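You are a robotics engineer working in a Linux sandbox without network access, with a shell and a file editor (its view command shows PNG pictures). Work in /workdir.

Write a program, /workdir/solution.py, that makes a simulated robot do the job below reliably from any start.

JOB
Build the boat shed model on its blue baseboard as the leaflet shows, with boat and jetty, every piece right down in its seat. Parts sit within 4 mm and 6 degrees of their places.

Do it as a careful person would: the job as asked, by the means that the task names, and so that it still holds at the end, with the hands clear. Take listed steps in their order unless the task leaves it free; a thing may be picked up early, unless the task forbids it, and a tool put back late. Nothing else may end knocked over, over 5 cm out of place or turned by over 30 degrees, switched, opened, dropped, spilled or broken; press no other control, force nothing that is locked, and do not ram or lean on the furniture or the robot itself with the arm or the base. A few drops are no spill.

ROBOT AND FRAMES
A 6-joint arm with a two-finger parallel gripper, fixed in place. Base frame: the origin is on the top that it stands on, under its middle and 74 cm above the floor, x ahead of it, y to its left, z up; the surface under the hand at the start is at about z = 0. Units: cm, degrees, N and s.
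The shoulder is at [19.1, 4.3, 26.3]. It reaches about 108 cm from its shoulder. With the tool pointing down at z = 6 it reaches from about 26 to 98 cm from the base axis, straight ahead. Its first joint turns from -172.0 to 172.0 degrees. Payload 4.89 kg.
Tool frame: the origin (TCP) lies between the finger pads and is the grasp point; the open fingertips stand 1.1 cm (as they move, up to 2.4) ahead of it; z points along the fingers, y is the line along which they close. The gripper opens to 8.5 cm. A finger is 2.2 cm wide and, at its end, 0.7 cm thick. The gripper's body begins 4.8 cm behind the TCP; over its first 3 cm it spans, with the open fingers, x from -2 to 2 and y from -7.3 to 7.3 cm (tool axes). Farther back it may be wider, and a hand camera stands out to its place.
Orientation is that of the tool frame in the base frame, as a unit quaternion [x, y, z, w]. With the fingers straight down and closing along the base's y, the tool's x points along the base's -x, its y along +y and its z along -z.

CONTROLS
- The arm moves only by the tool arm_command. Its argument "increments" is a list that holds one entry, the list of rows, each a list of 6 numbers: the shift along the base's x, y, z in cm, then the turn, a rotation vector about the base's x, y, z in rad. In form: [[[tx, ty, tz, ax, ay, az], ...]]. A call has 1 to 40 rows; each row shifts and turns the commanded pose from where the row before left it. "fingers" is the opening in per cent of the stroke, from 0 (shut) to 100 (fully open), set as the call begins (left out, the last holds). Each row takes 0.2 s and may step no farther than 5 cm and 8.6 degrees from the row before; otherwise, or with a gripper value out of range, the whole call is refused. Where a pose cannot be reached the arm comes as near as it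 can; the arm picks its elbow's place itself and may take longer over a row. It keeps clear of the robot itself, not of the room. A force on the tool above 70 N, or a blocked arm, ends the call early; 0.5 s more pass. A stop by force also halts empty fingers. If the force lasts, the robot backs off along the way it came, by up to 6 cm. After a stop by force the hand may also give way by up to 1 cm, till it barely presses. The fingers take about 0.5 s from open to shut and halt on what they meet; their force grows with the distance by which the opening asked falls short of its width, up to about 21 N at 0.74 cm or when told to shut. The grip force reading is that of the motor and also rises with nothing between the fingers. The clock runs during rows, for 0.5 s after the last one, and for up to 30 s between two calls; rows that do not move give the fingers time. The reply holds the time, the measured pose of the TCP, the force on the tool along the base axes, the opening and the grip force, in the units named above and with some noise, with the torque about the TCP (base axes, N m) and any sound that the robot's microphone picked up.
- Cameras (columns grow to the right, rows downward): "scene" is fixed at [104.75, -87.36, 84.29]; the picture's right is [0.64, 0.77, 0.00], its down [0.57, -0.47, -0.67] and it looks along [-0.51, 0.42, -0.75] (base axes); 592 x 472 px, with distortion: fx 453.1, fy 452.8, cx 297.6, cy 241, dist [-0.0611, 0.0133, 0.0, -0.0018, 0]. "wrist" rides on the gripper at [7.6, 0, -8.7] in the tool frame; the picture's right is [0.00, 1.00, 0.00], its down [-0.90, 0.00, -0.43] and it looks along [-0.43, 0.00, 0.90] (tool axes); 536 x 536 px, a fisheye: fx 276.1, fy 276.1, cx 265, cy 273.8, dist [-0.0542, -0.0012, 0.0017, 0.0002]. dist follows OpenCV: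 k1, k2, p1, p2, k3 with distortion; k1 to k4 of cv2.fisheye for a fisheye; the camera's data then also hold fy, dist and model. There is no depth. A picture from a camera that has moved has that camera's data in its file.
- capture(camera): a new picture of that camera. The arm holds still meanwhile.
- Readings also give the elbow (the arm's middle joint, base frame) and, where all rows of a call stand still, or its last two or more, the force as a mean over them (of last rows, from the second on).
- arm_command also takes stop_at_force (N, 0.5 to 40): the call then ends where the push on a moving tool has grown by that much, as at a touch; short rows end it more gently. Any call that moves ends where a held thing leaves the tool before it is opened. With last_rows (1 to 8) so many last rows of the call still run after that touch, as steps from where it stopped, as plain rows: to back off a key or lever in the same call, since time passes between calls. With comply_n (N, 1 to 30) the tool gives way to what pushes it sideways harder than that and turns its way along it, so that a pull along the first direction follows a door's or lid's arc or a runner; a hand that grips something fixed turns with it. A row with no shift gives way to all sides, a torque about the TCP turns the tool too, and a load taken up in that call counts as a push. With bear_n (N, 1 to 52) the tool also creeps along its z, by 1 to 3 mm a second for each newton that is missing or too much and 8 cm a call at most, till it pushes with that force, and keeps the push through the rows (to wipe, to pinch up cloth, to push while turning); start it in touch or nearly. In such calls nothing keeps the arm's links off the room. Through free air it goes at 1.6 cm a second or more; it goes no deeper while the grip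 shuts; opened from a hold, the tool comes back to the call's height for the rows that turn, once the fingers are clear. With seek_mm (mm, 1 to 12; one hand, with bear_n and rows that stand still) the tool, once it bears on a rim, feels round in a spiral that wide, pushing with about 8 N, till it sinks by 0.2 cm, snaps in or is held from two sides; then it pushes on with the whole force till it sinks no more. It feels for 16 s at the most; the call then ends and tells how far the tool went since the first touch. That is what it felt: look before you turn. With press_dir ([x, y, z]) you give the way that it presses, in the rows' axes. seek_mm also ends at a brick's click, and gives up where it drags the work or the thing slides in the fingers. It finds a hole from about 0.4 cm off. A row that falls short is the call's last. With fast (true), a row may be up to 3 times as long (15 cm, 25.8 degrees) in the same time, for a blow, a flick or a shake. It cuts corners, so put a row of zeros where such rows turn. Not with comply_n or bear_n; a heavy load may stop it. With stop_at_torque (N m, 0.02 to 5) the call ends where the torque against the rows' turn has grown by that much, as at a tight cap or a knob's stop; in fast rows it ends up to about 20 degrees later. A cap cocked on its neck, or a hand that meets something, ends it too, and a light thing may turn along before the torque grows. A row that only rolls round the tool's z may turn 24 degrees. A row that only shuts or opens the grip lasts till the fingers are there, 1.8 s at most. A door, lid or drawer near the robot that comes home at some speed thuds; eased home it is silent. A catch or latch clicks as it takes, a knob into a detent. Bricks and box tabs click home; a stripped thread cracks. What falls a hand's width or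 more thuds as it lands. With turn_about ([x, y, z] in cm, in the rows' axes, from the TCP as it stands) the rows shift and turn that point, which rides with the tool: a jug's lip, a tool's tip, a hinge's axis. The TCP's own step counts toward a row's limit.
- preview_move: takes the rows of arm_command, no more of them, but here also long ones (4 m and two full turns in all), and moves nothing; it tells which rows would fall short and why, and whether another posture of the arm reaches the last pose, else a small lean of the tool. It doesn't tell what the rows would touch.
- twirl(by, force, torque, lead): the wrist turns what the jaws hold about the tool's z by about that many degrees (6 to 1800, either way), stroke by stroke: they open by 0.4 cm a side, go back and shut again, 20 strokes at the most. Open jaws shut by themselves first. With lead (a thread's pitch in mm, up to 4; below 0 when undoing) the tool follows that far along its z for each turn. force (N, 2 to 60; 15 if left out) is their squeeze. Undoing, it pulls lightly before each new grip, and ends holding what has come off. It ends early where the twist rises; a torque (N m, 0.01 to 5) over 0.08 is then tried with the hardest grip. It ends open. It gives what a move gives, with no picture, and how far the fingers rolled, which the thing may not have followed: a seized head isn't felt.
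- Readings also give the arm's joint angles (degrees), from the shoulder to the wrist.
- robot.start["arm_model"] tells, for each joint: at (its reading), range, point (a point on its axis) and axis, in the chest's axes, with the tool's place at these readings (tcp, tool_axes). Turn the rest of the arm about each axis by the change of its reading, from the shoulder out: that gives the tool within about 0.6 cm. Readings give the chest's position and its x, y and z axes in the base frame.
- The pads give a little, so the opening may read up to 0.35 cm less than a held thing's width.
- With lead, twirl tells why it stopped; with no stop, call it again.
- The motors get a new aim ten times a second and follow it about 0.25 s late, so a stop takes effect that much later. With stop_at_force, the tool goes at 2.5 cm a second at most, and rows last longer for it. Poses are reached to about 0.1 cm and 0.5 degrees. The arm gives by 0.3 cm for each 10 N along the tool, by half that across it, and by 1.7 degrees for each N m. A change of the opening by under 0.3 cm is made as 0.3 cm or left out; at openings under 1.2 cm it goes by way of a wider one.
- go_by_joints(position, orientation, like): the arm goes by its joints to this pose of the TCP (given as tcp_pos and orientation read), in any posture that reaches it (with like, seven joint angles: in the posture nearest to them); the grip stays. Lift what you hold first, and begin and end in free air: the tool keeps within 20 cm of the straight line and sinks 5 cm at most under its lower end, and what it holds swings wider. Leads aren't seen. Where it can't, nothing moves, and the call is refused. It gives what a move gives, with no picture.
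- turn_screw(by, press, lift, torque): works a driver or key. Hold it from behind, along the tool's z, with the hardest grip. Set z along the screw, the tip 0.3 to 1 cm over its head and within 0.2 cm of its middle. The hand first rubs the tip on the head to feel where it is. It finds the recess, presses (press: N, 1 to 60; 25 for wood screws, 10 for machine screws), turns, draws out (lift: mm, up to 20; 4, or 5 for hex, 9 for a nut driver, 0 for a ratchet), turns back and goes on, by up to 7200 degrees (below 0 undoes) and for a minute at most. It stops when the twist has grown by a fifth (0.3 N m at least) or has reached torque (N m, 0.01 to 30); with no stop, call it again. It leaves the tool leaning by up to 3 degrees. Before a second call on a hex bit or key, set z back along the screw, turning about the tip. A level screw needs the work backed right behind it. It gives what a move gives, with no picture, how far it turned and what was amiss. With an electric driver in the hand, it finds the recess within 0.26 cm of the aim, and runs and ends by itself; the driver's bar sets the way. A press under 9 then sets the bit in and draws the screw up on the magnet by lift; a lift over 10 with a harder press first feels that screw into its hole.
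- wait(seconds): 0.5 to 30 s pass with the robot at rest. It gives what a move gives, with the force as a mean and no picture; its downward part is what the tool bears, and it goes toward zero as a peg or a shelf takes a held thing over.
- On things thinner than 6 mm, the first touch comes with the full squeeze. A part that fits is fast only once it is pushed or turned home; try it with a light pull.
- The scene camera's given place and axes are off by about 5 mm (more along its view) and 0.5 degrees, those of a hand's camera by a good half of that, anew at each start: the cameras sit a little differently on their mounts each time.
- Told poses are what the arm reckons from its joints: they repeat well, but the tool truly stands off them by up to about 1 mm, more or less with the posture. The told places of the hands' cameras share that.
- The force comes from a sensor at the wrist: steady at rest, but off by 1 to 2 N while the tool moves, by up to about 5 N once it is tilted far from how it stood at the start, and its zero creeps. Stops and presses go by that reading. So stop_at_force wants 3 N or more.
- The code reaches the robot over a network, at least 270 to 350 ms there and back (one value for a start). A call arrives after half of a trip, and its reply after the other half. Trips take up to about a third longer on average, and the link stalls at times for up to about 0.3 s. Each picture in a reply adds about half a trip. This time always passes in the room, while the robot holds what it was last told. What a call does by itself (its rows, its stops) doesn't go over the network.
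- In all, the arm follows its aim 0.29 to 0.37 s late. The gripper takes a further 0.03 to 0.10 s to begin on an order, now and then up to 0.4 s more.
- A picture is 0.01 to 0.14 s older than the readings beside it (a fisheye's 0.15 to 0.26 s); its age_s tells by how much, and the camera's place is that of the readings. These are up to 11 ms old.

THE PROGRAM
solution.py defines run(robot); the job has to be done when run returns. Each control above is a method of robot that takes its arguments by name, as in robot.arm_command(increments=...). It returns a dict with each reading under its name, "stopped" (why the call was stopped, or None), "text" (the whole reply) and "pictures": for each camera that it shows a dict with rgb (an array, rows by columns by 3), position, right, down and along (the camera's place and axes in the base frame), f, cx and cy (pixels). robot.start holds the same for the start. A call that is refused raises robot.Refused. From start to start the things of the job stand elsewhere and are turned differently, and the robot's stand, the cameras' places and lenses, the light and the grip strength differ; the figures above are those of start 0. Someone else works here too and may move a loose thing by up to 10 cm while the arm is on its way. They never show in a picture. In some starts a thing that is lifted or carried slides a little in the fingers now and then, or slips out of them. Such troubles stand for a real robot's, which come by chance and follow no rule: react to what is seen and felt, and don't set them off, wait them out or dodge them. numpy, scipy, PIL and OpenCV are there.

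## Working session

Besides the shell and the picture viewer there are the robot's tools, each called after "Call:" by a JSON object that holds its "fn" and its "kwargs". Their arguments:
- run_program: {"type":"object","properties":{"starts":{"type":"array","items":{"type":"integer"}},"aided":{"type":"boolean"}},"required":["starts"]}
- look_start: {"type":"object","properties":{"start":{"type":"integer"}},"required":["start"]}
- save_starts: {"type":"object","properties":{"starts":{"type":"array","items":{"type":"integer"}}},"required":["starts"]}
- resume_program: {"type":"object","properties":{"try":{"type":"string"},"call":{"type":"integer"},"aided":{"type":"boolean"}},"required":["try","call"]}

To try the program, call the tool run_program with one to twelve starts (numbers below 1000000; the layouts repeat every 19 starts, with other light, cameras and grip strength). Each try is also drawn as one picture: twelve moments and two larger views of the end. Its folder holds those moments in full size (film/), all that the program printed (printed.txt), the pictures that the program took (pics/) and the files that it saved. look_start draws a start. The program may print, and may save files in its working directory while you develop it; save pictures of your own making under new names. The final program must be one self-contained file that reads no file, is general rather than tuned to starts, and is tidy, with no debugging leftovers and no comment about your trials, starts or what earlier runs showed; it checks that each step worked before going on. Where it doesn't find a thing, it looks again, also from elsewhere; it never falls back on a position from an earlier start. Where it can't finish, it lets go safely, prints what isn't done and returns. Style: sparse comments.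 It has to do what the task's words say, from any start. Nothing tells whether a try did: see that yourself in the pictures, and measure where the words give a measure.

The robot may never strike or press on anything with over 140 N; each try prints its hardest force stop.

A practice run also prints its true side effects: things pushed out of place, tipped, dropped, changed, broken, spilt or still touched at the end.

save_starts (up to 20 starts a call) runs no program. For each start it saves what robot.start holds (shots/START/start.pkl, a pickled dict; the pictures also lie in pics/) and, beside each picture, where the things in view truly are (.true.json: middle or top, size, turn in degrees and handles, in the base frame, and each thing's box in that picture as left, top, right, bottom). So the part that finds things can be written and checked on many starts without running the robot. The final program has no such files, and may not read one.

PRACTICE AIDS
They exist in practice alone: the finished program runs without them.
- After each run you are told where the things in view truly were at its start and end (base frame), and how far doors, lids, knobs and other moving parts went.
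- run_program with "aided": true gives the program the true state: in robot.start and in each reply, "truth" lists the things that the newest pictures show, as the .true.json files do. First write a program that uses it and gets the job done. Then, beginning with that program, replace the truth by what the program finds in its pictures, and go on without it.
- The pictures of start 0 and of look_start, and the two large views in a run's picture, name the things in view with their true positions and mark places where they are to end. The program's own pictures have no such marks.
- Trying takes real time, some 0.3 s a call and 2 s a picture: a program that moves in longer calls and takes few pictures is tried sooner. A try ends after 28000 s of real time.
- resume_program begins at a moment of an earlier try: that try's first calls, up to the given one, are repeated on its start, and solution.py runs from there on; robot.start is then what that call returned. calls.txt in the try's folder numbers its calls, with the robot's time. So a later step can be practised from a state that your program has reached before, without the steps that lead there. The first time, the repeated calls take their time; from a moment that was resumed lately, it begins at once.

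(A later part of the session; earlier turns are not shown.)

```bash
cd /workdir && cat src/c_view.py
```

```text
# ---------------------------------------------------------------- cameras and edge fitting

def match(tint, colour):
    lo, hi = np.float32(colour).T
    beyond = np.maximum(np.maximum(lo - tint, tint - hi), 0) / np.float32([0.03, 0.03, 0.12])
    return np.exp(-0.5 * (beyond ** 2).sum(-1))


class View:
    def __init__(self, pic, mount=None, blockers=()):
        u, _, vt = np.linalg.svd(np.array([pic["right"], pic["down"], pic["along"]], float).T)
        self.told = frame(u @ vt, pic["position"])
        self.mount = np.eye(4) if mount is None else mount
        self.focal = np.array([pic["f"], pic.get("fy", pic["f"])])
        self.centre = np.array([pic["cx"], pic["cy"]])
        self.dist = np.array(pic.get("dist", np.zeros(5)), float)
        self.fisheye = pic.get("model") == "fisheye"
        self.img = np.asarray(pic["rgb"], np.float32)
        self.size = np.array(self.img.shape[1::-1])
        self.blockers = list(blockers)

    @property
    def pose(self):
        return self.told @ self.mount

    def project(self, pts):
        q = apply(inv(self.pose), pts)
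        k = self.dist
        if self.fisheye:
            r = np.hypot(q[..., 0], q[..., 1]) + 1e-9
            t = np.minimum(np.arctan2(r, q[..., 2]), 1.5)
            t2 = t * t
            xy = q[..., :2] * (t * (1 + t2 * (k[0] + t2 * (k[1] + t2 * (k[2] + t2 * k[3])))) / r)[..., None]
        else:
            a, b = (np.clip(q[..., i] / np.maximum(q[..., 2], 1e-3), -1.2, 1.2) for i in (0, 1))
            r2 = a * a + b * b
            g = 1 + r2 * (k[0] + r2 * (k[1] + r2 * k[4]))
            xy = np.stack([a * g + 2 * k[2] * a * b + k[3] * (r2 + 2 * a * a),
                           b * g + k[2] * (r2 + 2 * b * b) + 2 * k[3] * a * b], -1)
        return xy * self.focal + self.centre

    def shows(self, uv, margin=6):
        ok = ((uv > margin) & (uv < self.size - 1 - margin)).all(-1)
        if self.fisheye:
            ok &= np.linalg.norm(uv - self.centre, axis=-1) < self.size[0] / 2 - 8 - margin
        return ok

    def sample(self, uv, img=None):
        uv = uv.astype(np.float32)
        return cv2.remap(self.img if img is None else img, uv[..., 0], uv[..., 1], cv2.INTER_LINEAR,
                         borderMode=cv2.BORDER_REPLICATE)

    def tint(self):
        """Log red/green, log blue/green and log brightness, each relative to the green table top."""
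        log = np.log(cv2.GaussianBlur(self.img, (0, 0), 0.6) + 4)
        tint = np.dstack([log[..., 0] - log[..., 1], log[..., 2] - log[..., 1], log[..., 1]])
        green = (tint[..., 0] + tint[..., 1] < -0.22) & (tint[..., 0] < 0) & (tint[..., 1] < -0.04) & (tint[..., 2] > 3.7)
        return tint - (np.median(tint[green], 0) if green.sum() > 500 else np.float32([-0.12, -0.19, 4.7]))

    def clear(self):
        """1 where the picture shows the room, 0 on the hand and outside the lens."""
        uv = np.stack(np.meshgrid(*map(np.arange, self.size)), -1)
        clear = self.shows(uv, 1).astype(np.uint8)
        for shape, pose in self.blockers:
            for solid in shape.solids:
                rim = np.vstack([np.linspace(a, b, 5) for a, b in itertools.combinations(solid, 2)])
                cv2.fillConvexPoly(clear, cv2.convexHull(self.project(apply(pose, rim)).astype(np.int32)), 0)
        return cv2.erode(clear, np.ones((7, 7), np.uint8)).astype(np.float32)

    def share(self, colour, pts, others):
        """How many of the points are in sight, and how many of these show the colour."""
        uv = self.project(pts)[None]
        seen = (self.shows(uv) & (self.sample(uv, self.clear) > 0.9))[0] & ~self.hidden(pts, others, 0.05)
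        return seen.sum(), match(self.sample(uv, self.tint)[0], colour)[seen].sum()

    def hidden(self, pts, bodies, grow):
        out = np.zeros(len(pts), bool)
        for shape, pose in bodies:
            back = inv(pose)
            out |= shape.hides(apply(back, pts), apply(back, self.pose[:3, 3]), grow)
        return out


class Edges:
    """The visible edge points of a shape in one view, each with the picture's contrast across it."""
    STEP = 0.5

    def __init__(self, view, shape, pose, others=(), reach=4.0):
        self.view = view
        eye = apply(inv(pose), view.pose[:3, 3])
        side = unit(np.cross(shape.tan, shape.pts - eye))
        local = shape.pts + side * shape.radius[:, None]
        keep = view.shows(view.project(apply(pose, local)))
        keep &= np.abs((unit(local - eye) * shape.tan).sum(1)) < 0.985
        self.total = len(local)
        keep[keep] = ~shape.hides(local[keep], eye, -0.004)
        keep[keep] = ~view.hidden(apply(pose, local[keep]), view.blockers, 0.12)
        keep[keep] = ~view.hidden(apply(pose, local[keep]), others, -0.01)
        self.local, edge = local[keep], shape.edge[keep]
        # The points of one edge share their error, so a long edge counts little more than a short one.
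        self.vote = 1 / (1 + np.bincount(edge)[edge] / 5)
        self.count = len(self.local)
        if not self.count:
            return
        pts = apply(pose, self.local)
        self.uv = view.project(pts)
        tan = unit(view.project(pts + 0.01 * shape.tan[keep] @ pose[:3, :3].T) - self.uv)
        self.normal = tan[:, ::-1] * (1, -1)
        self.half = int(reach / self.STEP) + 6
        across = np.arange(-self.half, self.half + 1)[None, :, None] * self.STEP * self.normal[:, None]
        strip = sum(view.sample((self.uv + s * tan)[:, None] + across) for s in (-1.2, 0, 1.2)) / 3
        slope = ndimage.gaussian_filter1d(strip, 1.3, axis=1, order=1) / self.STEP
        grey = slope.mean(2, keepdims=True)
        self.contrast = np.sqrt(grey[..., 0] ** 2 + 1.5 * ((slope - grey) ** 2).sum(2))
        if shape.colour is not None:
            own = match(view.sample(self.uv[:, None] + across, view.tint), shape.colour)
            self.contrast *= 0.3 + 0.7 * ndimage.gaussian_filter1d(ndimage.maximum_filter1d(own, 11, axis=1), 1, axis=1)
        level = strip.mean((1, 2))[:, None] + 30
        self.strength = np.tanh(self.contrast / level * 22)

    def rows(self, pose):
        """Points in the base frame, their shift across the edge in pixels, and its gradient."""
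        pts = apply(pose, self.local)
        uv = self.view.project(pts)
        grad = np.stack([((self.view.project(pts + 0.01 * e) - uv) * self.normal).sum(1) for e in np.eye(3)], 1)
        return pts, ((uv - self.uv) * self.normal).sum(1), grad * 100

    def peaks(self, shift, window):
        """The strongest edge near each predicted place: its shift and a weight."""
        c = self.contrast
        offsets = np.arange(-self.half, self.half + 1) * self.STEP
        is_peak = np.zeros(c.shape, bool)
        is_peak[:, 1:-1] = (c[:, 1:-1] > c[:, :-2]) & (c[:, 1:-1] >= c[:, 2:])
        off = (offsets - shift[:, None]) / window
        merit = np.where(is_peak & (np.abs(off) < 1), c * (1 - 0.7 * off ** 2), 0)
        k = np.clip(merit.argmax(1), 1, c.shape[1] - 2)
        i = np.arange(len(k))
        a, b, d = c[i, k - 1], c[i, k], c[i, k + 1]
        fine = np.clip(0.5 * (a - d) / np.minimum(a - 2 * b + d, -1e-6), -0.5, 0.5)
        weight = np.where(merit[i, k] > 0, np.clip(self.strength[i, k] * 1.5 - 0.3, 0, 1), 0)
        return offsets[k] + fine * self.STEP, weight


def twist_rows(pts, grad, pose):
    return np.c_[grad @ pose[:3, :3], np.cross(pts - pose[:3, 3], grad) @ pose[:3, :3]]


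def nudged(pose, step):
    return pose @ frame(spin(step[3:]), step[:3])


def offset(base, pose):
    d = inv(base) @ pose
    return np.r_[d[:3, 3], rotvec(d)]


def spreads(sigma):
    return np.maximum(np.r_[sigma[:3], np.radians(sigma[3:])], 1e-5)


def robust(err, scale):
    return np.clip(1 - (err / scale) ** 2, 0, 1) ** 2


def search(views, shape, pose, span, others=()):
    """Best match of the edges among poses within the span (cm and degrees, in the shape's axes)."""
    span = spreads(span)
    arm = np.linalg.norm(shape.pts, axis=1).max()
    near = min(np.linalg.norm(v.pose[:3, 3] - pose[:3, 3]) / v.focal[0] for v in views)
    reach = min(45.0, (np.linalg.norm(span[:3]) + arm * np.linalg.norm(span[3:])) / near + 2)
    sets = [e for e in (Edges(v, shape, pose, others, reach) for v in views) if e.count]
    if not sets:
        return pose
    jac = np.vstack([twist_rows(*e.rows(pose)[::2], pose) for e in sets]) / Edges.STEP
    strength = np.vstack([e.strength for e in sets])
    votes = np.cumsum(np.concatenate([e.vote for e in sets]))
    pick = np.searchsorted(votes, np.linspace(0, votes[-1], min(2 * len(jac), 400)))
    jac, strength, half = jac[pick], strength[pick], sets[0].half
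    strength = strength - 0.5 * ndimage.uniform_filter1d(strength, 17, axis=1)
    rng = np.random.default_rng(0)
    steps = np.vstack([np.zeros(6), rng.uniform(-1, 1, (3000, 6)) * span])
    for blur in (2.5, 1.5, 0.8, 0.5):
        smooth = ndimage.gaussian_filter1d(strength, blur, axis=1)
        k = np.clip(np.rint(steps @ jac.T).astype(int) + half, 0, 2 * half)
        merit = smooth[np.arange(len(jac)), k].mean(1) - 0.004 * ((steps / span) ** 2).sum(1)
        best = steps[np.argsort(-merit)[:30]]
        jitter = np.minimum(span / 3, blur / np.sqrt((jac ** 2).mean(0) + 1e-9))
        steps = np.vstack([best, np.repeat(best, 30, 0) + rng.normal(size=(900, 6)) * jitter])
    return nudged(pose, best[0])


class Fit:
    """A shape's pose fitted to the edges in some views, held to a prior by sigma (cm and degrees)."""

    def __init__(self, views, shape, pose, sigma, others=(), span=None, pivot=None):
        local = np.eye(4) if pivot is None else inv(pivot) @ pose
        shape, pose = shape.moved(local), pose @ inv(local)
        prior, stiff = pose, 1 / spreads(sigma) ** 2
        if span is not None:
            pose = search(views, shape, pose, span, others)
        self.count, self.score, self.support = 0, 0.0, np.zeros(6)
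        for windows in ((2.5, 2.0, 1.5), (1.5, 1.2, 1.2)):
            sets = [e for e in (Edges(v, shape, pose, others) for v in views) if e.count]
            for window in windows if sets else ():
                jac, err, weight = [], [], []
                for e in sets:
                    pts, shift, grad = e.rows(pose)
                    found, w = e.peaks(shift, window)
                    jac.append(twist_rows(pts, grad, pose))
                    err.append(found - shift)
                    weight.append(w)
                jac, err, weight = np.vstack(jac), np.concatenate(err), np.concatenate(weight)
                vote, step = np.concatenate([e.vote for e in sets]), np.zeros(6)
                for _ in range(3):
                    w = vote * weight * robust(err - jac @ step, window) / 0.4 ** 2
                    info = jac.T @ (jac * w[:, None]) + np.diag(stiff)
                    step = np.linalg.solve(info, jac.T @ (w * err) - stiff * offset(prior, pose))
                pose = nudged(pose, step)
                agree = np.minimum(2 * weight, 1) * (np.abs(err - jac @ step) < 0.8)
                self.count, self.score = len(err), float(agree @ vote / vote.sum())
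                self.support = (agree * vote) @ jac ** 2 / (vote @ jac ** 2 + 1e-9)
        self.pose = pose @ local


def calibrate(views, shape, pose, mount):
    """Fits the hand camera's mount and a level shape's pose together. The mount is changed in place."""
    stiff = 1 / np.r_[spreads((9, 9, 0.3, 0.1, 0.1, 9)), spreads((0.5, 0.5, 0.8, 0.7, 0.7, 0.7))] ** 2
    first = pose
    for turn in range(4):
        sets = []
        for v in views:
            own = pose if turn else Fit([v], shape, pose, (1, 1, 0.5, 0.6, 0.6, 2), span=(0.8, 0.8, 0.5, 0, 0, 1.5)).pose
            e = Edges(v, shape, own)
            if e.count:
                sets.append((e, *e.peaks(np.zeros(e.count), 1.5)))
        for k in range(4):
            jac, err, weight = [], [], []
            for e, found, w in sets:
                pts, shift, grad = e.rows(pose)
                jac.append(np.c_[twist_rows(pts, grad, pose), -twist_rows(pts, grad, e.view.pose)])
                err.append(found - shift)
                weight.append(w)
            jac, err, weight = np.vstack(jac), np.concatenate(err), np.concatenate(weight)
            w = weight * (robust(err, 1.5) if turn or k > 1 else 1) / 0.6 ** 2
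            pull = np.r_[offset(first, pose), offset(np.eye(4), mount)]
            step = np.linalg.solve(jac.T @ (jac * w[:, None]) + np.diag(stiff), jac.T @ (w * err) - stiff * pull)
            pose = nudged(pose, step[:6])
            mount[:] = nudged(mount, step[6:])
    return pose, float(np.sqrt((w * err ** 2).sum() / w.sum()))


def colour_maps(views, colour, grid, levels):
    """For each height and each place of the grid: how well the views agree that the colour is there."""
    layers = [np.dstack([match(v.tint, colour) * v.clear, v.clear]) for v in views]
    maps = []
    for z in levels:
        pts = np.dstack([grid, np.full(grid.shape[:2], z)])
        total = 0
        for view, layer in zip(views, layers):
            uv = view.project(pts)
            weight = view.shows(uv, 1) * (30 / np.linalg.norm(pts - view.pose[:3, 3], axis=2)) ** 2
            total = total + view.sample(uv, layer) * weight[..., None]
        maps.append(((total[..., 0] + 0.002) / (total[..., 1] + 0.008)) ** 2)
    return np.float32(maps)


def spot(views, marks, area, count, period=180, step=0.25, spacing=2.0):
    """Places (merit, x, y, yaw) in the area where each set of marks (colour, points) falls on its colour."""
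    (x0, y0), (x1, y1) = area
    grid = np.stack(np.meshgrid(np.arange(x0, x1, step), np.arange(y0, y1, step)), -1)
    radius = max(np.linalg.norm(pts[:, :2], axis=1).max() for _, pts in marks)
    pad, sets = int(radius / step) + 2, []
    for colour, pts in marks:
        levels, level_of = np.unique(pts[:, 2].round(1), return_inverse=True)
        maps = np.pad(colour_maps(views, colour, grid, levels), ((0, 0), (pad, pad), (pad, pad)))
        sets.append((pts, level_of, maps))
    own, level_of, maps = sets[0]
    near = ndimage.maximum_filter(maps[level_of[0]], int(2 * np.linalg.norm(own[0, :2]) / step) + 7)
    rows, cols = np.nonzero(near[pad:-pad, pad:-pad] > 0.15)
    if not len(rows):
        return []
    flat = (rows + pad) * maps.shape[2] + cols + pad
    best, best_yaw = np.zeros(len(flat)), np.zeros(len(flat))
    for yaw in np.arange(0, period, np.degrees(1.5 * step / radius) if radius > 1 else period):
        merit = 1
        for pts, level_of, maps in sets:
            cells = np.rint(apply(at(yaw=yaw), pts)[:, :2] / step).astype(int)
            hops = (level_of * maps.shape[1] + cells[:, 1]) * maps.shape[2] + cells[:, 0]
            merit = merit * sum(maps.ravel()[flat + hop] for hop in hops) / len(hops)
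        best_yaw[merit > best] = yaw
        best = np.maximum(best, merit)
    xy, found = grid[rows, cols], []
    while len(found) < count and best.max() > 0.15:
        top = best.max()
        tied = np.flatnonzero((best > top - 0.02) & (np.linalg.norm(xy - xy[best.argmax()], axis=1) < spacing))
        k = tied[np.linalg.norm(xy[tied] - xy[tied].mean(0), axis=1).argmin()]
        found.append((float(top), *xy[k], best_yaw[k]))
        local = apply(inv(at(*xy[k], 0, best_yaw[k])), np.c_[xy, np.zeros(len(xy))])
        best[(np.abs(local[:, :2]) < np.abs(own[:, :2]).max(0) + spacing / 2).all(1)] = 0
        best[tied] = 0
    return found
```

```bash
cd /workdir && cat src/d_arm.py src/e_kit.py
```

```text
# ---------------------------------------------------------------- the arm

def upright(pos, yaw):
    """Tool pose with the fingers straight down and the camera's side toward the given heading."""
    return frame(spin(EZ * np.radians(yaw)) @ np.diag([1.0, -1.0, -1.0]), pos)


def leaning(pos, toward, lean, yaw):
    """The same, with the fingertips swung toward a level direction."""
    return frame(spin(np.cross(toward, EZ) * np.radians(lean)) @ upright(pos, yaw)[:3, :3], pos)


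def backed(tool, by):
    return tool @ at(z=-by)


class Arm:
    FOLDED = 162.0

    def __init__(self, robot):
        self.robot = robot
        self.mount = np.eye(4)
        model = robot.start["arm_model"]
        pts, side = np.array(model["point"]), np.array(model["axis"][1])
        flat = pts - np.outer(pts @ side, side)
        self.shoulder = pts[0] + robot.start["chest position"]
        self.upper, self.fore = np.linalg.norm(flat[3] - flat[1]), np.linalg.norm(flat[4] - flat[3])
        self.sideways = (pts[5] - pts[0]) @ side
        self.wrist = abs((pts[6] - pts[5]) @ np.array(model["axis"][5]))
        self.length = (np.array(model["tcp"]) - pts[5]) @ np.array(model["axis"][6])
        self.read(robot.start)
        self.aim = self.pose

    def read(self, reply):
        self.pose = frame(Rotation.from_quat(reply["orientation"]).as_matrix(), reply["tcp_pos"])
        self.gap = reply["finger_gap"]
        self.force = np.array(reply["force"], float)
        self.last = reply  #D
        return reply["stopped"]

    def outward(self, pos):
        return unit((pos - self.shoulder) * (1, 1, 0))

    def _wrist(self, pose):
        """The first joint's angle, and the places of the last two wrist joints and the forearm's end."""
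        top = pose[:3, 3] - self.length * pose[:3, 2] - self.shoulder
        first = np.arctan2(top[1], top[0]) - np.arcsin(min(1.0, self.sideways / np.hypot(*top[:2])))
        side = np.array([-np.sin(first), np.cos(first), 0])
        knee = top - self.wrist * unit(np.cross(pose[:3, 2], side))
        return first, top, knee, knee - self.sideways * side

    def posture(self, pose):
        """First joint, elbow bend and last joint for a tool pose; the bend is 0 when out of reach."""
        first, top, knee, end = self._wrist(pose)
        a, b = self.upper, self.fore
        bend = np.arccos(np.clip((end @ end - a * a - b * b) / (2 * a * b), -1, 1))
        last = np.arctan2(np.cross(knee - top, pose[:3, 0]) @ pose[:3, 2], (knee - top) @ pose[:3, 0])
        return np.degrees([first, bend, last])

    def reaches(self, pose, bend=9.0):
        _, elbow, last = self.posture(pose)
        return bend < elbow < self.FOLDED and abs(last) < 172

    def drawn_in(self, pose, bend=9.0):
        out = self.outward(pose[:3, 3])
        for _ in range(300):
            elbow = self.posture(pose)[1]
            if bend < elbow < self.FOLDED:
                break
            pose = shifted(pose, out * (0.2 if elbow > 90 else -0.2))
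        return pose

    def links(self, pose):
        """Points along the axes of the wrist's housings and the near half of the forearm."""
        _, top, knee, end = self._wrist(pose)
        bones = ((top + 8 * pose[:3, 2], top), (top, knee - 2 * unit(top - knee)),
                 (knee, end - 2 * unit(knee - end)), (end, 0.75 * end))
        return self.shoulder + np.vstack([np.linspace(a, b, 8) for a, b in bones])

    def _split(self, pose):
        """The tool's lean as a rotation vector, and its heading unwrapped for the last joint."""
        axis = np.cross(-EZ, pose[:3, 2])
        lean = unit(axis) * np.arctan2(np.linalg.norm(axis), -pose[2, 2])
        first, _, last = self.posture(pose)
        about = first + 180 - last
        return lean, about + wrap(heading(spin(-lean) @ pose[:3, 0]) - about)

    def path(self, here, goal, step=3.6, turn=7.0):
        (lean0, yaw0), (lean1, yaw1) = self._split(here), self._split(goal)
        swing = np.hypot(yaw1 - yaw0, np.degrees(np.linalg.norm(lean1 - lean0))) * 1.1
        n = int(max(1, np.ceil(apart(here, goal)[0] / step), np.ceil(swing / turn)))
        poses = []
        for s in np.arange(1, n + 1) / n:
            rot = spin(lean0 + s * (lean1 - lean0)) @ upright((0, 0, 0), yaw0 + s * (yaw1 - yaw0))[:3, :3]
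            poses.append(self.drawn_in(frame(rot, here[:3, 3] + s * (goal[:3, 3] - here[:3, 3])), 7))
        return poses

    def allows(self, poses):
        """Whether the arm can run through the poses without meeting the robot itself."""
        poses = [self.pose] + poses[::-(len(poses) // 40 + 1)][::-1]
        rows = [np.r_[b[:3, 3] - a[:3, 3], rotvec(b @ inv(a))].tolist() for a, b in zip(poses, poses[1:])]
        text = self.robot.preview_move(increments=[rows])["text"]
        if "every row is in reach" not in text: log('preview', text[:200])  #D
        return "every row is in reach" in text

    def follow(self, poses, rest=2, gap=None, **options):
        """Runs through the poses and keeps track of the commanded one, which the arm meets to about a millimetre."""
        if gap is not None:
            options["fingers"] = float(np.clip(gap / 8.5 * 100, 0, 100))
        poses = poses + (poses or [self.aim])[-1:] * rest
        while poses:
            start, rows = self.aim, []
            while poses and len(rows) < 40:
                row = np.r_[poses[0][:3, 3] - self.aim[:3, 3], rotvec(poses[0] @ inv(self.aim))]
                parts = int(max(np.linalg.norm(row[:3]) / 4.9, np.linalg.norm(row[3:]) / 0.147)) + 1
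                row = np.r_[(row[:3] / parts).round(2), (row[3:] / parts).round(3)]
                self.aim = frame(spin(row[3:]) @ self.aim[:3, :3], self.aim[:3, 3] + row[:3])
                rows.append(row.tolist())
                poses = poses[parts == 1:]
            stopped = self.read(self.robot.arm_command(increments=[rows], **options))
            if stopped:
                way = unit(self.aim[:3, 3] - start[:3, 3])
                self.aim = shifted(self.aim, way * (way @ (self.pose - self.aim)[:3, 3]))
            far, turn = apart(self.aim, self.pose)
            if (stopped or not poses) and (far > 0.4 or turn > 2):
                log('aim reset', far, turn)  #D
                self.aim = self.pose
                stopped = stopped or "fell short"
            if stopped:
                log('stopped', stopped, self.force)  #D
                return stopped

    def go(self, goal, step=3.6, **options):
        return self.follow(self.path(self.pose, goal, step), **options)

    def slide(self, shift, step, rest=1, **options):
        """A straight shift without any turn."""
        n = max(1, int(np.ceil(np.linalg.norm(shift) / step - 1e-6)))
        return self.follow([shifted(self.aim, shift * (k + 1) / n) for k in range(n)], rest, **options)

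    def trim(self, goal, keys, within):
        """Comes to the goal anew, from different sides, until points that ride with the tool are near enough."""
        want = apply(goal, keys)
        self.go(goal, 0.5)
        for k in range(8):
            miss = (want - apply(self.pose, keys)) * (1, 1, 0)
            if np.linalg.norm(miss, axis=1).max() < within + 0.006 * k:
                break
            goal = shifted(goal, miss.mean(0) * 0.5)
            self.follow([shifted(goal, apply(at(yaw=137 * k), (0.12, 0, 0.2))), goal])

    def grip(self, gap):
        self.follow([], 3, gap)

    def look(self):
        pic = self.robot.capture(camera="wrist")["pictures"]["wrist"]
        return View(pic, self.mount, [(hand_shape(round(self.gap, 1)), self.pose)])

    def look_scene(self):
        return View(self.robot.capture(camera="scene")["pictures"]["scene"])


class Room:
    """How high things stand at each place, for keeping the hand and what it holds clear of them."""
    CELL = 0.2
    STAND = np.array([(-15.5, -22, 7), (15.3, 22, 10)])

    def __init__(self, arm, bodies):
        self.arm = arm
        self.origin = arm.shoulder[:2] - 120
        self.map = np.zeros((1200, 1200), np.uint8)
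        self.widened = {}
        solids = [apply(pose, s) for shape, pose in bodies for s in shape.solids]
        for solid in sorted(solids, key=lambda s: s[:, 2].max()):
            outline = cv2.convexHull(np.rint((solid[:, :2] - self.origin) / self.CELL * 8).astype(np.int32))
            cv2.fillConvexPoly(self.map, outline, int(np.clip(solid[:, 2].max() * 10 + 0.5, 0, 255)), shift=3)

    def height(self, pts, margin=0.0):
        n = int(round(margin / self.CELL))
        if n not in self.widened:
            self.widened[n] = cv2.dilate(self.map, cv2.getStructuringElement(cv2.MORPH_ELLIPSE, (2 * n + 1,) * 2))
        cells = np.rint((pts[:, :2] - self.origin) / self.CELL).astype(int).clip(0, len(self.map) - 1)
        return self.widened[n][cells[:, 1], cells[:, 0]] / 10

    def clears(self, pts, margin, above=None):
        if (pts[:, 2] - self.height(pts, margin)).min() < (margin if above is None else above):
            return False
        on_stand = ((pts > self.STAND[0] - margin - 0.3) & (pts < self.STAND[1] + margin + 0.3)).all(1)
        on_column = (np.linalg.norm(pts[:, :2] - self.arm.shoulder[:2], axis=1) < 12) & (pts[:, 2] > 7)
        return not (on_stand | on_column).any()

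    def admits(self, tool, gap, margin, load=None, above=None):
        links = self.arm.links(tool)
        if (links[:, 2] - self.height(links, 4.0)).min() < 4.7:
            return False
        if load is not None and not self.clears(apply(tool, load), margin, above):
            return False
        return self.clears(apply(tool, hand_skin(round(gap, 1))), margin, above)

    def routes(self, goal, gap, load=None):
        """Lists of poses that lead up, across and down to the goal, the roomiest and most direct first."""
        arm, start = self.arm, self.arm.pose
        out = arm.outward(start[:3, 3]), arm.outward(goal[:3, 3])
        sidesteps = [((0, 0, 0), (0, 0, 0))] + [
            (apply(at(yaw=turn), out[0]) * far * first, apply(at(yaw=turn), out[1]) * far * (1 - first))
            for far in (6, 12) for turn in (0, 30, -30, 180) for first in (1, 0)]
        for margin, (leave, enter) in itertools.product((1.6, 0.6), sidesteps):
            here, there = shifted(start, leave), shifted(goal, enter)
            lead, tail = arm.path(start, here, 2)[1:], arm.path(there, goal, 2)[1:]
            if not all(self.admits(p, gap, 0.4, load) for p in lead + tail[:-1]):
                continue
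            for z in max(start[2, 3], goal[2, 3]) + np.arange(0, 30, 2.0):
                top, over = (arm.drawn_in(raised(p, z)) for p in (here, there))
                across = arm.path(top, over)
                if all(self.admits(p, gap, margin, load) for p in across[:-1]):
                    up, down = arm.path(here, top, 2.5), arm.path(over, there, 2.5)
                    if all(self.admits(p, gap, 0.0, load) for p in up + down):
                        yield lead + up + across + down + tail
                        break
                    if z > 30:
                        break


# ---------------------------------------------------------------- kinds of parts, their grips and the leaflet's steps
# A colour is a range of each of the three channels of View.tint.

BLUE = (-0.08, 0.02), (0.16, 0.28), (0.0, 0.75)
PINE = (0.24, 0.33), (-0.26, -0.08), (-0.8, 0.6)
TAN = (0.32, 0.43), (-0.45, -0.14), (-1.2, 0.6)
RED = (0.6, 1.3), (-0.15, 0.12), (-2.3, -0.1)
WHITE = (0.12, 0.2), (0.0, 0.14), (0.1, 1.1)
TEAK = (0.37, 0.62), (-0.3, 0.0), (-1.2, 0.35)
WALNUT = (0.26, 0.48), (-0.25, 0.06), (-2.1, 0.1)
GROUND = (-0.08, 0.06), (-0.06, 0.28), (-0.7, 0.75)
BOARD_MARKS = [(BLUE, np.array([(0, 0, 3)] + [(x, y, 3) for x in (-13.5, -7, 7, 13.5) for y in (-9.3, -5, 0, 5, 9.3)]))]


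class Grip:
    """A tool pose in a part's frame. A firm grip is good for seating the part, any other only for carrying it."""

    def __init__(self, centre, past, width, cost, flip, pitch=0.0, roll=0.0, skew=0.0, firm=True):
        tool = at(*centre) @ turned(EX, roll) @ turned(EY, pitch) @ upright((0, 0, 0), flip + skew)
        self.tool = backed(tool, tip_ahead(width) - past)
        self.width, self.firm, self.square = width, firm, not (roll or skew)
        self.cost = cost + abs(pitch) / 15 + abs(roll) / 3 + abs(skew) / 2
        self.desc = (centre, past, flip, pitch, roll, skew)  #D


def plain_grips(width, *places):
    return [Grip((x, 0, z), 0, width, cost + (0.4 if x * (90 - flip) < 0 else 0), flip, pitch)
            for x, z, cost in places for flip in (0, 180) for pitch in (0, -12, 12)]


def boat_grips():
    grips = []
    for x, flip, pitch, roll, skew in itertools.product(
            (-0.9, -2.2, 0.3, -3.4), (0, 180), range(-40, 41, 5), (0, -6, 6, -12, 12), (0, -8, 8)):
        low = 0.5 + 1.1 * np.sin(np.radians(abs(pitch))) + 2.2 * np.sin(np.radians(abs(roll)))
        past = (1.7 - low) / np.cos(np.radians(pitch))
        firm = not (roll or skew) and x > -3 and abs(pitch) <= 15
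        grips.append(Grip((x, 0, 1.7), past, 3.8, abs(x + 0.9) / 3, flip, pitch, roll, skew, firm))
    return grips


def jetty_grips():
    grips = []
    for x, flip, pitch, roll, skew in itertools.product(
            (0, -1.8, 1.8, -3.6, 3.6, -5.2, 5.2), (0, 180), range(-36, 37, 6), range(-25, 26, 5), (0, -8, 8)):
        past = 1.0 + 1.4 * np.sin(np.radians(abs(roll)))
        firm = not (roll or skew) and abs(x) < 2 and abs(pitch) <= 15
        grips.append(Grip((x, 0, 3.4), past, 3.2, abs(x) / 3, flip, pitch, roll, skew, firm))
    return grips


class Kind:
    """A kind of part: how it looks, how it is stored (foot, rack) and how it goes in (keys, entry)."""

    def __init__(self, name, shape, colour, grips, keys, entry, levels, foot=0.0, rack=None, period=180):
        self.name, self.shape, self.colour = name, shape, colour
        shape.colour = None if shape is BOAT else colour
        self.grips = sorted(grips, key=lambda g: g.cost)
        self.keys, self.entry = np.array(keys, float), entry
        self.foot, self.period = foot, period
        self.turns = [at(yaw=yaw) for yaw in range(0, 360, period)]
        self.rack = rack and Shape([box(-rack[0], rack[0], -rack[1], rack[1], -foot, rack[2] - foot)], creases=False)
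        pts = np.array(list(itertools.product(np.arange(-12, 12.1, 0.25), np.arange(-2, 2.1, 0.25), levels)))
        pts = pts[shape.depth(pts) > 0.22]
        self.inside = spread_out(pts, 24)


def spread_out(pts, most):
    chosen = [pts[np.linalg.norm(pts[:, :2], axis=1).argmin()]]
    away = np.linalg.norm(pts - chosen[0], axis=1)
    while len(chosen) < most and away.max() > 0.8:
        chosen.append(pts[away.argmax()])
        away = np.minimum(away, np.linalg.norm(pts - chosen[-1], axis=1))
    return np.array(chosen)


def both_ends(x, z=0.0):
    return [(-x, 0, z), (x, 0, z)]


SOCKET_DEPTH = 2.0
BEAM_LEVEL = 9.5 - SOCKET_DEPTH
TRUSS_LEVEL = BEAM_LEVEL + 1.2
WALL_GRIPS = plain_grips(0.6, (0, 6.0, 0), (-1.5, 6.0, 1), (1.5, 6.0, 1))
TRUSS_GRIPS = plain_grips(1.4, (0, 3.4, 0), (0, 4.2, 0.3), (0, 4.9, 1.2), (-2.3, 3.6, 1.5), (2.3, 3.6, 1.5))

jetty = Kind("jetty", JETTY, TEAK, jetty_grips(), both_ends(5), 2.0, (3.5,))
rowing_boat = Kind("boat", BOAT, WHITE, boat_grips(), both_ends(2.5), 0.7, (2.0,), period=360)
door_wall = Kind("door wall", DOOR_WALL, RED, WALL_GRIPS, both_ends(3), 1.2, (2.6, 8.0), 0.5, (6.5, 2.8, 1.5))
window_wall = Kind("window wall", WINDOW_WALL, RED, WALL_GRIPS, both_ends(3), 1.2, (2.6, 8.0), 0.5, (6.5, 2.8, 1.5))
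post = Kind("post", POST, PINE, plain_grips(1.4, (0, 7.2, 0), (0, 8.5, 1)), both_ends(0.7), SOCKET_DEPTH,
            (2.6, 4.6, 6.6, 9.1), 0.4, (2.8, 2.8, 1.8), period=90)
beam = Kind("beam", BEAM, TAN, plain_grips(1.8, *[(x, 0.25, abs(x) / 3) for x in (0, -2, 2, -4, 4)]),
            both_ends(10), 2.1, (0.9,))
roof_truss = Kind("truss", TRUSS, PINE, TRUSS_GRIPS, both_ends(6), 0.9,
                  (0.9, 2.4, 3.9, 5.4), 0.4, (9.8, 3.0, 0.8))
roof_purlin = Kind("purlin", PURLIN, WALNUT,
                   plain_grips(1.2, *[(x, 0.35, abs(x) / 3) for x in (-2.6, 2.6, -4, 4, -5.5, 5.5, -7, 7)]),
                   both_ends(10), 1.8, (1.5,))

# Seats in the baseboard's frame, in the leaflet's order.
STEPS = ([(jetty, at(6.2, -7.4, -2.0)), (rowing_boat, at(3.43, 2.5, 0)), (door_wall, at(-10, 2.5, -1.2, 90))]
         + [(window_wall, at(x, 8.5, -1.2)) for x in (-5, 5)]
         + [(post, at(x, y, -SOCKET_DEPTH)) for x, y in SOCKETS]
         + [(beam, at(0, y, BEAM_LEVEL)) for y in (8.5, -3.5)]
         + [(roof_truss, at(x, 2.5, TRUSS_LEVEL, 90)) for x in (-10, 0, 10)]
         + [(roof_purlin, at(0, 2.5 + y, TRUSS_LEVEL + z)) for y, z in ((4.6, 2.6), (-4.6, 2.6), (0, 5.4))])
KINDS = [roof_truss, beam, roof_purlin, door_wall, window_wall, post, jetty, rowing_boat]
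```

```bash
cd /workdir && sed -n 1,290p src/f_job.py
```

```text
# ---------------------------------------------------------------- the job

class Failed(Exception):
    pass


class Part:
    def __init__(self, kind, pose):
        self.kind, self.pose, self.home, self.seat = kind, pose, pose, None

    @property
    def middle(self):
        return apply(self.pose, self.kind.shape.middle)

    @property
    def top(self):
        return apply(self.pose, self.kind.shape.corners)[:, 2].max()


def around(pos, radius):
    return pos[:2] - radius, pos[:2] + radius


def level(pose, z):
    return at(*pose[:2, 3], z, yaw_of(pose))


class Builder:
    def __init__(self, robot):
        self.arm = Arm(robot)
        self.board, self.board_in_doubt = None, False
        self.parts, self.racks, self.missing = [], [], []
        self.held, self.hold, self.gripped, self.width = None, None, None, 0.0

    # -------- what is where

    def bodies(self, without=None):
        for part in self.parts:
            if part.seat is not None:
                part.pose = self.board @ part.seat
        if self.held:
            self.held.pose = self.arm.pose @ self.hold
        return [(p.kind.shape, p.pose) for p in self.parts if p is not without]

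    def fixtures(self):
        return self.racks + ([] if self.board is None else [(BOARD, self.board)])

    def room(self, without=None):
        return Room(self.arm, self.bodies(without or self.held) + self.fixtures())

    def loose(self, kind):
        return [p for p in self.parts if p.kind is kind and p.seat is None]

    def wanted(self, kind):
        return sum(k is kind for k, _ in STEPS) - sum(p.kind is kind for p in self.parts)

    def built_height(self):
        return 3 + max([0.7] + [p.seat[2, 3] + p.kind.shape.hi[2] for p in self.parts if p.seat is not None])

    def lose(self, part, why):
        self.bodies()
        self.parts.remove(part)
        self.missing.append(part)
        self.held = None
        raise Failed(f"the {part.kind.name} {why}")

    # -------- getting about

    def check_grip(self):
        if self.held and self.arm.gap < self.width / 2:
            self.lose(self.held, "slipped out of the fingers")

    def checked(self, stopped):
        self.check_grip()
        if stopped:
            raise Failed("the hand was held up on its way")

    def travel(self, *goals, gap=None):
        """Goes to the first of the goals to which there is a clear way."""
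        arm, room = self.arm, self.room()
        load = apply(self.hold, self.held.kind.shape.skin) if self.held else None
        for goal in goals:
            for poses in itertools.islice(room.routes(goal, max(arm.gap, gap or 0), load), 5):
                if arm.allows(poses):
                    return self.checked(arm.follow(poses, gap=gap))
        raise Failed("there is no clear way for the hand")

    def vantage(self, pos, height, turn):
        """A pose over a place with the camera's side turned away from the robot's by turn; it leans to reach far."""
        out = self.arm.outward(pos)
        for lean in range(0, 31, 5):
            pose = leaning((pos[0], pos[1], height), out, lean, heading(out) + 180 + turn)
            if self.arm.posture(pose)[1] > 20:
                break
        return self.arm.drawn_in(pose, 20)

    def look_from(self, pos, height, turn):
        out = self.arm.outward(pos)
        self.travel(*[self.vantage(pos + out * far, height + far / 2, turn) for far in (0, 6, 12)],
                    gap=None if self.held else 8.5)
        return self.arm.look()

    def rise(self):
        """Straight up, till the hand and what it holds are above the model."""
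        arm = self.arm
        lowest = arm.pose[2, 3] - 2.5
        if self.held:
            lowest = apply(arm.pose @ self.hold, self.held.kind.shape.corners)[:, 2].min()
        if lowest < self.built_height() + 1.5:
            arm.go(shifted(arm.pose, EZ * (self.built_height() + 2 - lowest)), 1.0)
            self.check_grip()

    # -------- finding the baseboard

    def board_in(self, view, area):
        """The baseboard's pose, with whatever is built on it, as one view shows it."""
        fits = []
        for _, x, y, yaw in spot([view], BOARD_MARKS, area, 1, step=0.5):
            for turn, dx, dy in itertools.product((0, 180), (0, -2, 2), (0, -2, 2)):
                guess = at(x, y, 3, yaw + turn) @ at(dx, dy)
                others = [(p.kind.shape, p.pose if p.seat is None else guess @ p.seat) for p in self.parts]
                if self.board is None or abs(wrap(yaw_of(guess) - yaw_of(self.board))) < 90:
                    fits.append(Fit([view], BOARD, guess, (2, 2, 0.5, 0.6, 0.6, 4), others, (1.6, 1.6, 0.3, 0, 0, 5)))
        best = max(fits, key=lambda f: f.score, default=None)
        if best: log('  board_in', best.pose, best.score, best.count)  #D
        if best and best.score > 0.7 and best.count > 200:
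            return level(best.pose, 3)

    def find_board(self):
        arm = self.arm
        first = heading(arm.outward(arm.pose[:3, 3]))
        for turn in (0, 35, 70, -35):
            seen = spot([arm.look_scene()], BOARD_MARKS, around(arm.shoulder, 105), 1, step=0.5)
            places = [np.array([x, y, 0]) for merit, x, y, _ in seen if merit > 0.45]
            for place in places + [arm.shoulder + apply(at(yaw=first + turn), (55, 0, 0))]:
                board = self.board_in(self.look_from(place, 36, 0), around(arm.pose[:3, 3], 40))
                if board is not None:
                    return board
        raise Failed("the baseboard was not found")

    def regain_board(self):
        for turn in (0, 90, -90, 150):
            view = self.look_from(self.board[:3, 3], 34, turn)
            board = self.board if self.check_board(view) else self.board_in(view, around(self.board[:3, 3], 16))
            if board is not None:
                self.board, self.board_in_doubt = board, False
                return
        raise Failed("the baseboard was not found again")

    def check_board(self, view):
        fit = Fit([view], BOARD, level(self.board, 3), (1, 1, 0.1, 0.15, 0.15, 2), self.bodies(), (0.8, 0.8, 0, 0, 0, 2))
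        log('  board', inv(self.board) @ fit.pose, fit.score, fit.count, fit.support[[0, 1, 5]])  #D
        if fit.score > 0.55 and fit.support[:2].min() > 0.38:
            self.board = fit.pose
            return True

    def calibrate(self):
        arm = self.arm
        for _ in range(4):
            self.board, views = self.find_board(), []
            for turn, pitch in ((-125, 0), (-45, 22), (40, -12), (125, 10)):
                self.travel(self.vantage(self.board[:3, 3], 18, turn) @ turned(EY, pitch))
                views.append(arm.look())
            fits = [Fit([v], BOARD, self.board, (1, 1, 0.5, 0.6, 0.6, 2), span=(0.8, 0.8, 0.5, 0, 0, 1.5)) for v in views]
            log('calib fits', np.array([f.score for f in fits]))  #D
            if min(f.score for f in fits) > 0.7:
                self.board, rms = calibrate(views, BOARD, self.board, arm.mount)
                log('calib', self.board, rms, offset(np.eye(4), arm.mount))  #D
                if rms < 0.45:
                    return
                arm.mount[:] = np.eye(4)
        raise Failed("the hand's camera could not be aligned on the baseboard")

    # -------- finding parts

    def tinted(self, views, kind, pose, others):
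        seen, right = np.sum([v.share(kind.colour, apply(pose, kind.inside), others) for v in views], 0)
        return right / max(seen, 3)

    def detect(self, views, kind, area):
        """Adds the parts of a kind that the views show and that are not known yet."""
        marks = [(kind.colour, kind.inside + EZ * kind.foot)]
        if kind is rowing_boat:
            marks.append((GROUND, np.array([(x, y, kind.foot) for x in (-5, 0, 5) for y in (-4.5, 4.5)])))
        slim = kind is post
        turns = (0, 30, 60) if slim else range(0, kind.period, 180)
        guesses = [[at(x, y, kind.foot, yaw + turn) for turn in turns]
                   for _, x, y, yaw in spot(views, marks, area, len(self.loose(kind)) + self.wanted(kind) + 4)]
        while self.wanted(kind):
            others, fits = self.bodies() + self.fixtures(), []
            for poses in guesses:
                free = [p for p in poses if not self.taken(kind, p)]
                tries = [Fit(views, kind.shape, p, (1, 1, 0.05, 0.2, 0.2, 10), others,
                             (0.8, 0.8, 0, 0, 0, 15 if slim else 5)) for p in free]
                fits += sorted(tries, key=lambda f: -f.score)[:1]
            known = len(self.parts)
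            for fit in sorted(fits, key=lambda f: -f.score):
                tint = self.tinted(views, kind, fit.pose, others)
                if fit.score > 0.45: log('  cand', kind.name, fit.pose, fit.score, fit.count, fit.support[:2], tint)  #D
                if (fit.score > 0.58 and fit.count > 150 and fit.support[:2].min() > 0.45 and tint > 0.5
                        and self.wanted(kind) and not self.taken(kind, fit.pose)):
                    self.parts.append(Part(kind, level(fit.pose, kind.foot)))
                    if kind.rack:
                        self.racks.append((kind.rack, self.parts[-1].pose))
                    log('found', kind.name, fit.pose, fit.score)  #D
            if len(self.parts) == known:
                break

    def taken(self, kind, pose):
        pts = apply(pose, kind.inside)
        return any((shape.depth(apply(inv(where), pts)) > -0.6).mean() > 0.3
                   for shape, where in self.bodies() + [(BOARD, self.board)])

    def survey(self):
        arm = self.arm
        bearing = heading(arm.outward(self.board[:3, 3]))
        rounds = (((34, 22, 90), (36, -6, -50), (58, 18, 80), (78, 14, 60), (96, 14, 140), (96, -4, -140), (78, -6, -70)),
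                  ((88, 4, -110), (70, 4, 0), (46, 6, 130), (40, 28, 20), (58, 24, -60), (96, -12, 140), (96, 20, -140)),
                  ((50, -25, -90), (75, -22, -120), (100, -18, 150), (100, 25, -150), (70, 30, 120)))
        for stations in rounds:
            views = [self.look_from(arm.shoulder + apply(at(yaw=bearing + aside), (radius, 0, 0)), 28, turn)
                     for radius, aside, turn in stations]
            for kind in KINDS:
                if self.wanted(kind):
                    self.detect(views, kind, around(self.board[:3, 3], 62))
            if not any(map(self.wanted, KINDS)):
                return

    def regain(self, part):
        """Looks for a part round the place where it was last, then everywhere."""
        views = []
        for turn in (60, -60, 150):
            views.append(self.look_from(part.middle, 24, turn))
            if len(views) > 1:
                kind, others = part.kind, self.bodies() + self.fixtures()
                if kind.rack:
                    fits = [Fit(views, kind.shape, part.home @ turned(EX, a) @ turned(EY, b), (1, 1, 0.3, 9, 9, 9), others, (0.4, 0.4, 0.2, 5, 5, 6))
                            for a in (0, -10, 10) for b in (0, -10, 10)]
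                    fit = max(fits, key=lambda f: f.score)
                    log('  in rack', inv(part.home) @ fit.pose, fit.score, fit.count, self.tinted(views, kind, fit.pose, others))  #D
                    if fit.score > 0.65 and self.tinted(views, kind, fit.pose, others) > 0.6:
                        part.pose = fit.pose if tilt_of(fit.pose) > 2 else level(fit.pose, kind.foot)
                        self.parts.append(part)
                        return
                self.detect(views, part.kind, around(part.middle, 20))
                if not self.wanted(part.kind):
                    return
        self.survey()

    # -------- picking

    def opening(self, room, tool, width):
        """The widest opening with which the hand can come down to this grip, or None."""
        way = tool, backed(tool, 2), backed(tool, 4)
        if all(map(self.arm.reaches, way)) and room.admits(tool, width, 0.2):
            gaps = (width + extra for extra in (2.2, 1.3, 0.7))
            return next((gap for gap in gaps if all(room.admits(p, gap, 0.2) for p in way)), None)

    def targets(self, room, kind, hold, width, seat):
        """The seat's equivalent turns that the hand can serve, each with how far above the seat it has to let go."""
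        for turn in kind.turns:
            tool = self.board @ seat @ turn @ inv(hold)
            if self.arm.reaches(tool, 20):
                for short in np.arange(0, 1.05 if kind is post else 0.05, 0.1):
                    if room.admits(shifted(tool, EZ * short), width + 0.6, 0.2, above=0.1):
                        yield seat @ turn, short
                        break

    def plans(self, part, seat):
        """Ways to take the part, best first: its turn, the grip, the opening, and whether it can be seated so."""
        kind, room, found = part.kind, self.room(part), []
        for grip in kind.grips + [None]:
            found.sort(key=lambda plan: plan[0])
            while found and (grip is None or found[0][0] < grip.cost):
                yield found.pop(0)[1:]
            for turn in kind.turns[:max(1, len(kind.turns) // 2)] if grip else ():
                tool = part.pose @ turn @ grip.tool
                gap = self.opening(room, tool, grip.width)
                if gap:
                    direct = grip.firm and any(self.targets(room, kind, inv(grip.tool), grip.width, seat))
                    awkward = abs(self.arm.posture(tool)[2]) / 900 + (0.3 if gap < grip.width + 1 else 0)
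                    found.append((grip.cost + awkward + (0 if direct else 3), turn, grip, gap, direct))

    def plan(self, part, seat):
        arm = self.arm
        for turn, grip, gap, direct in itertools.islice(self.plans(part, seat), 24):
            tool = part.pose @ turn @ grip.tool
            above = arm.drawn_in(shifted(tool, EZ * 12 + arm.outward(tool[:3, 3]) * 8))
```

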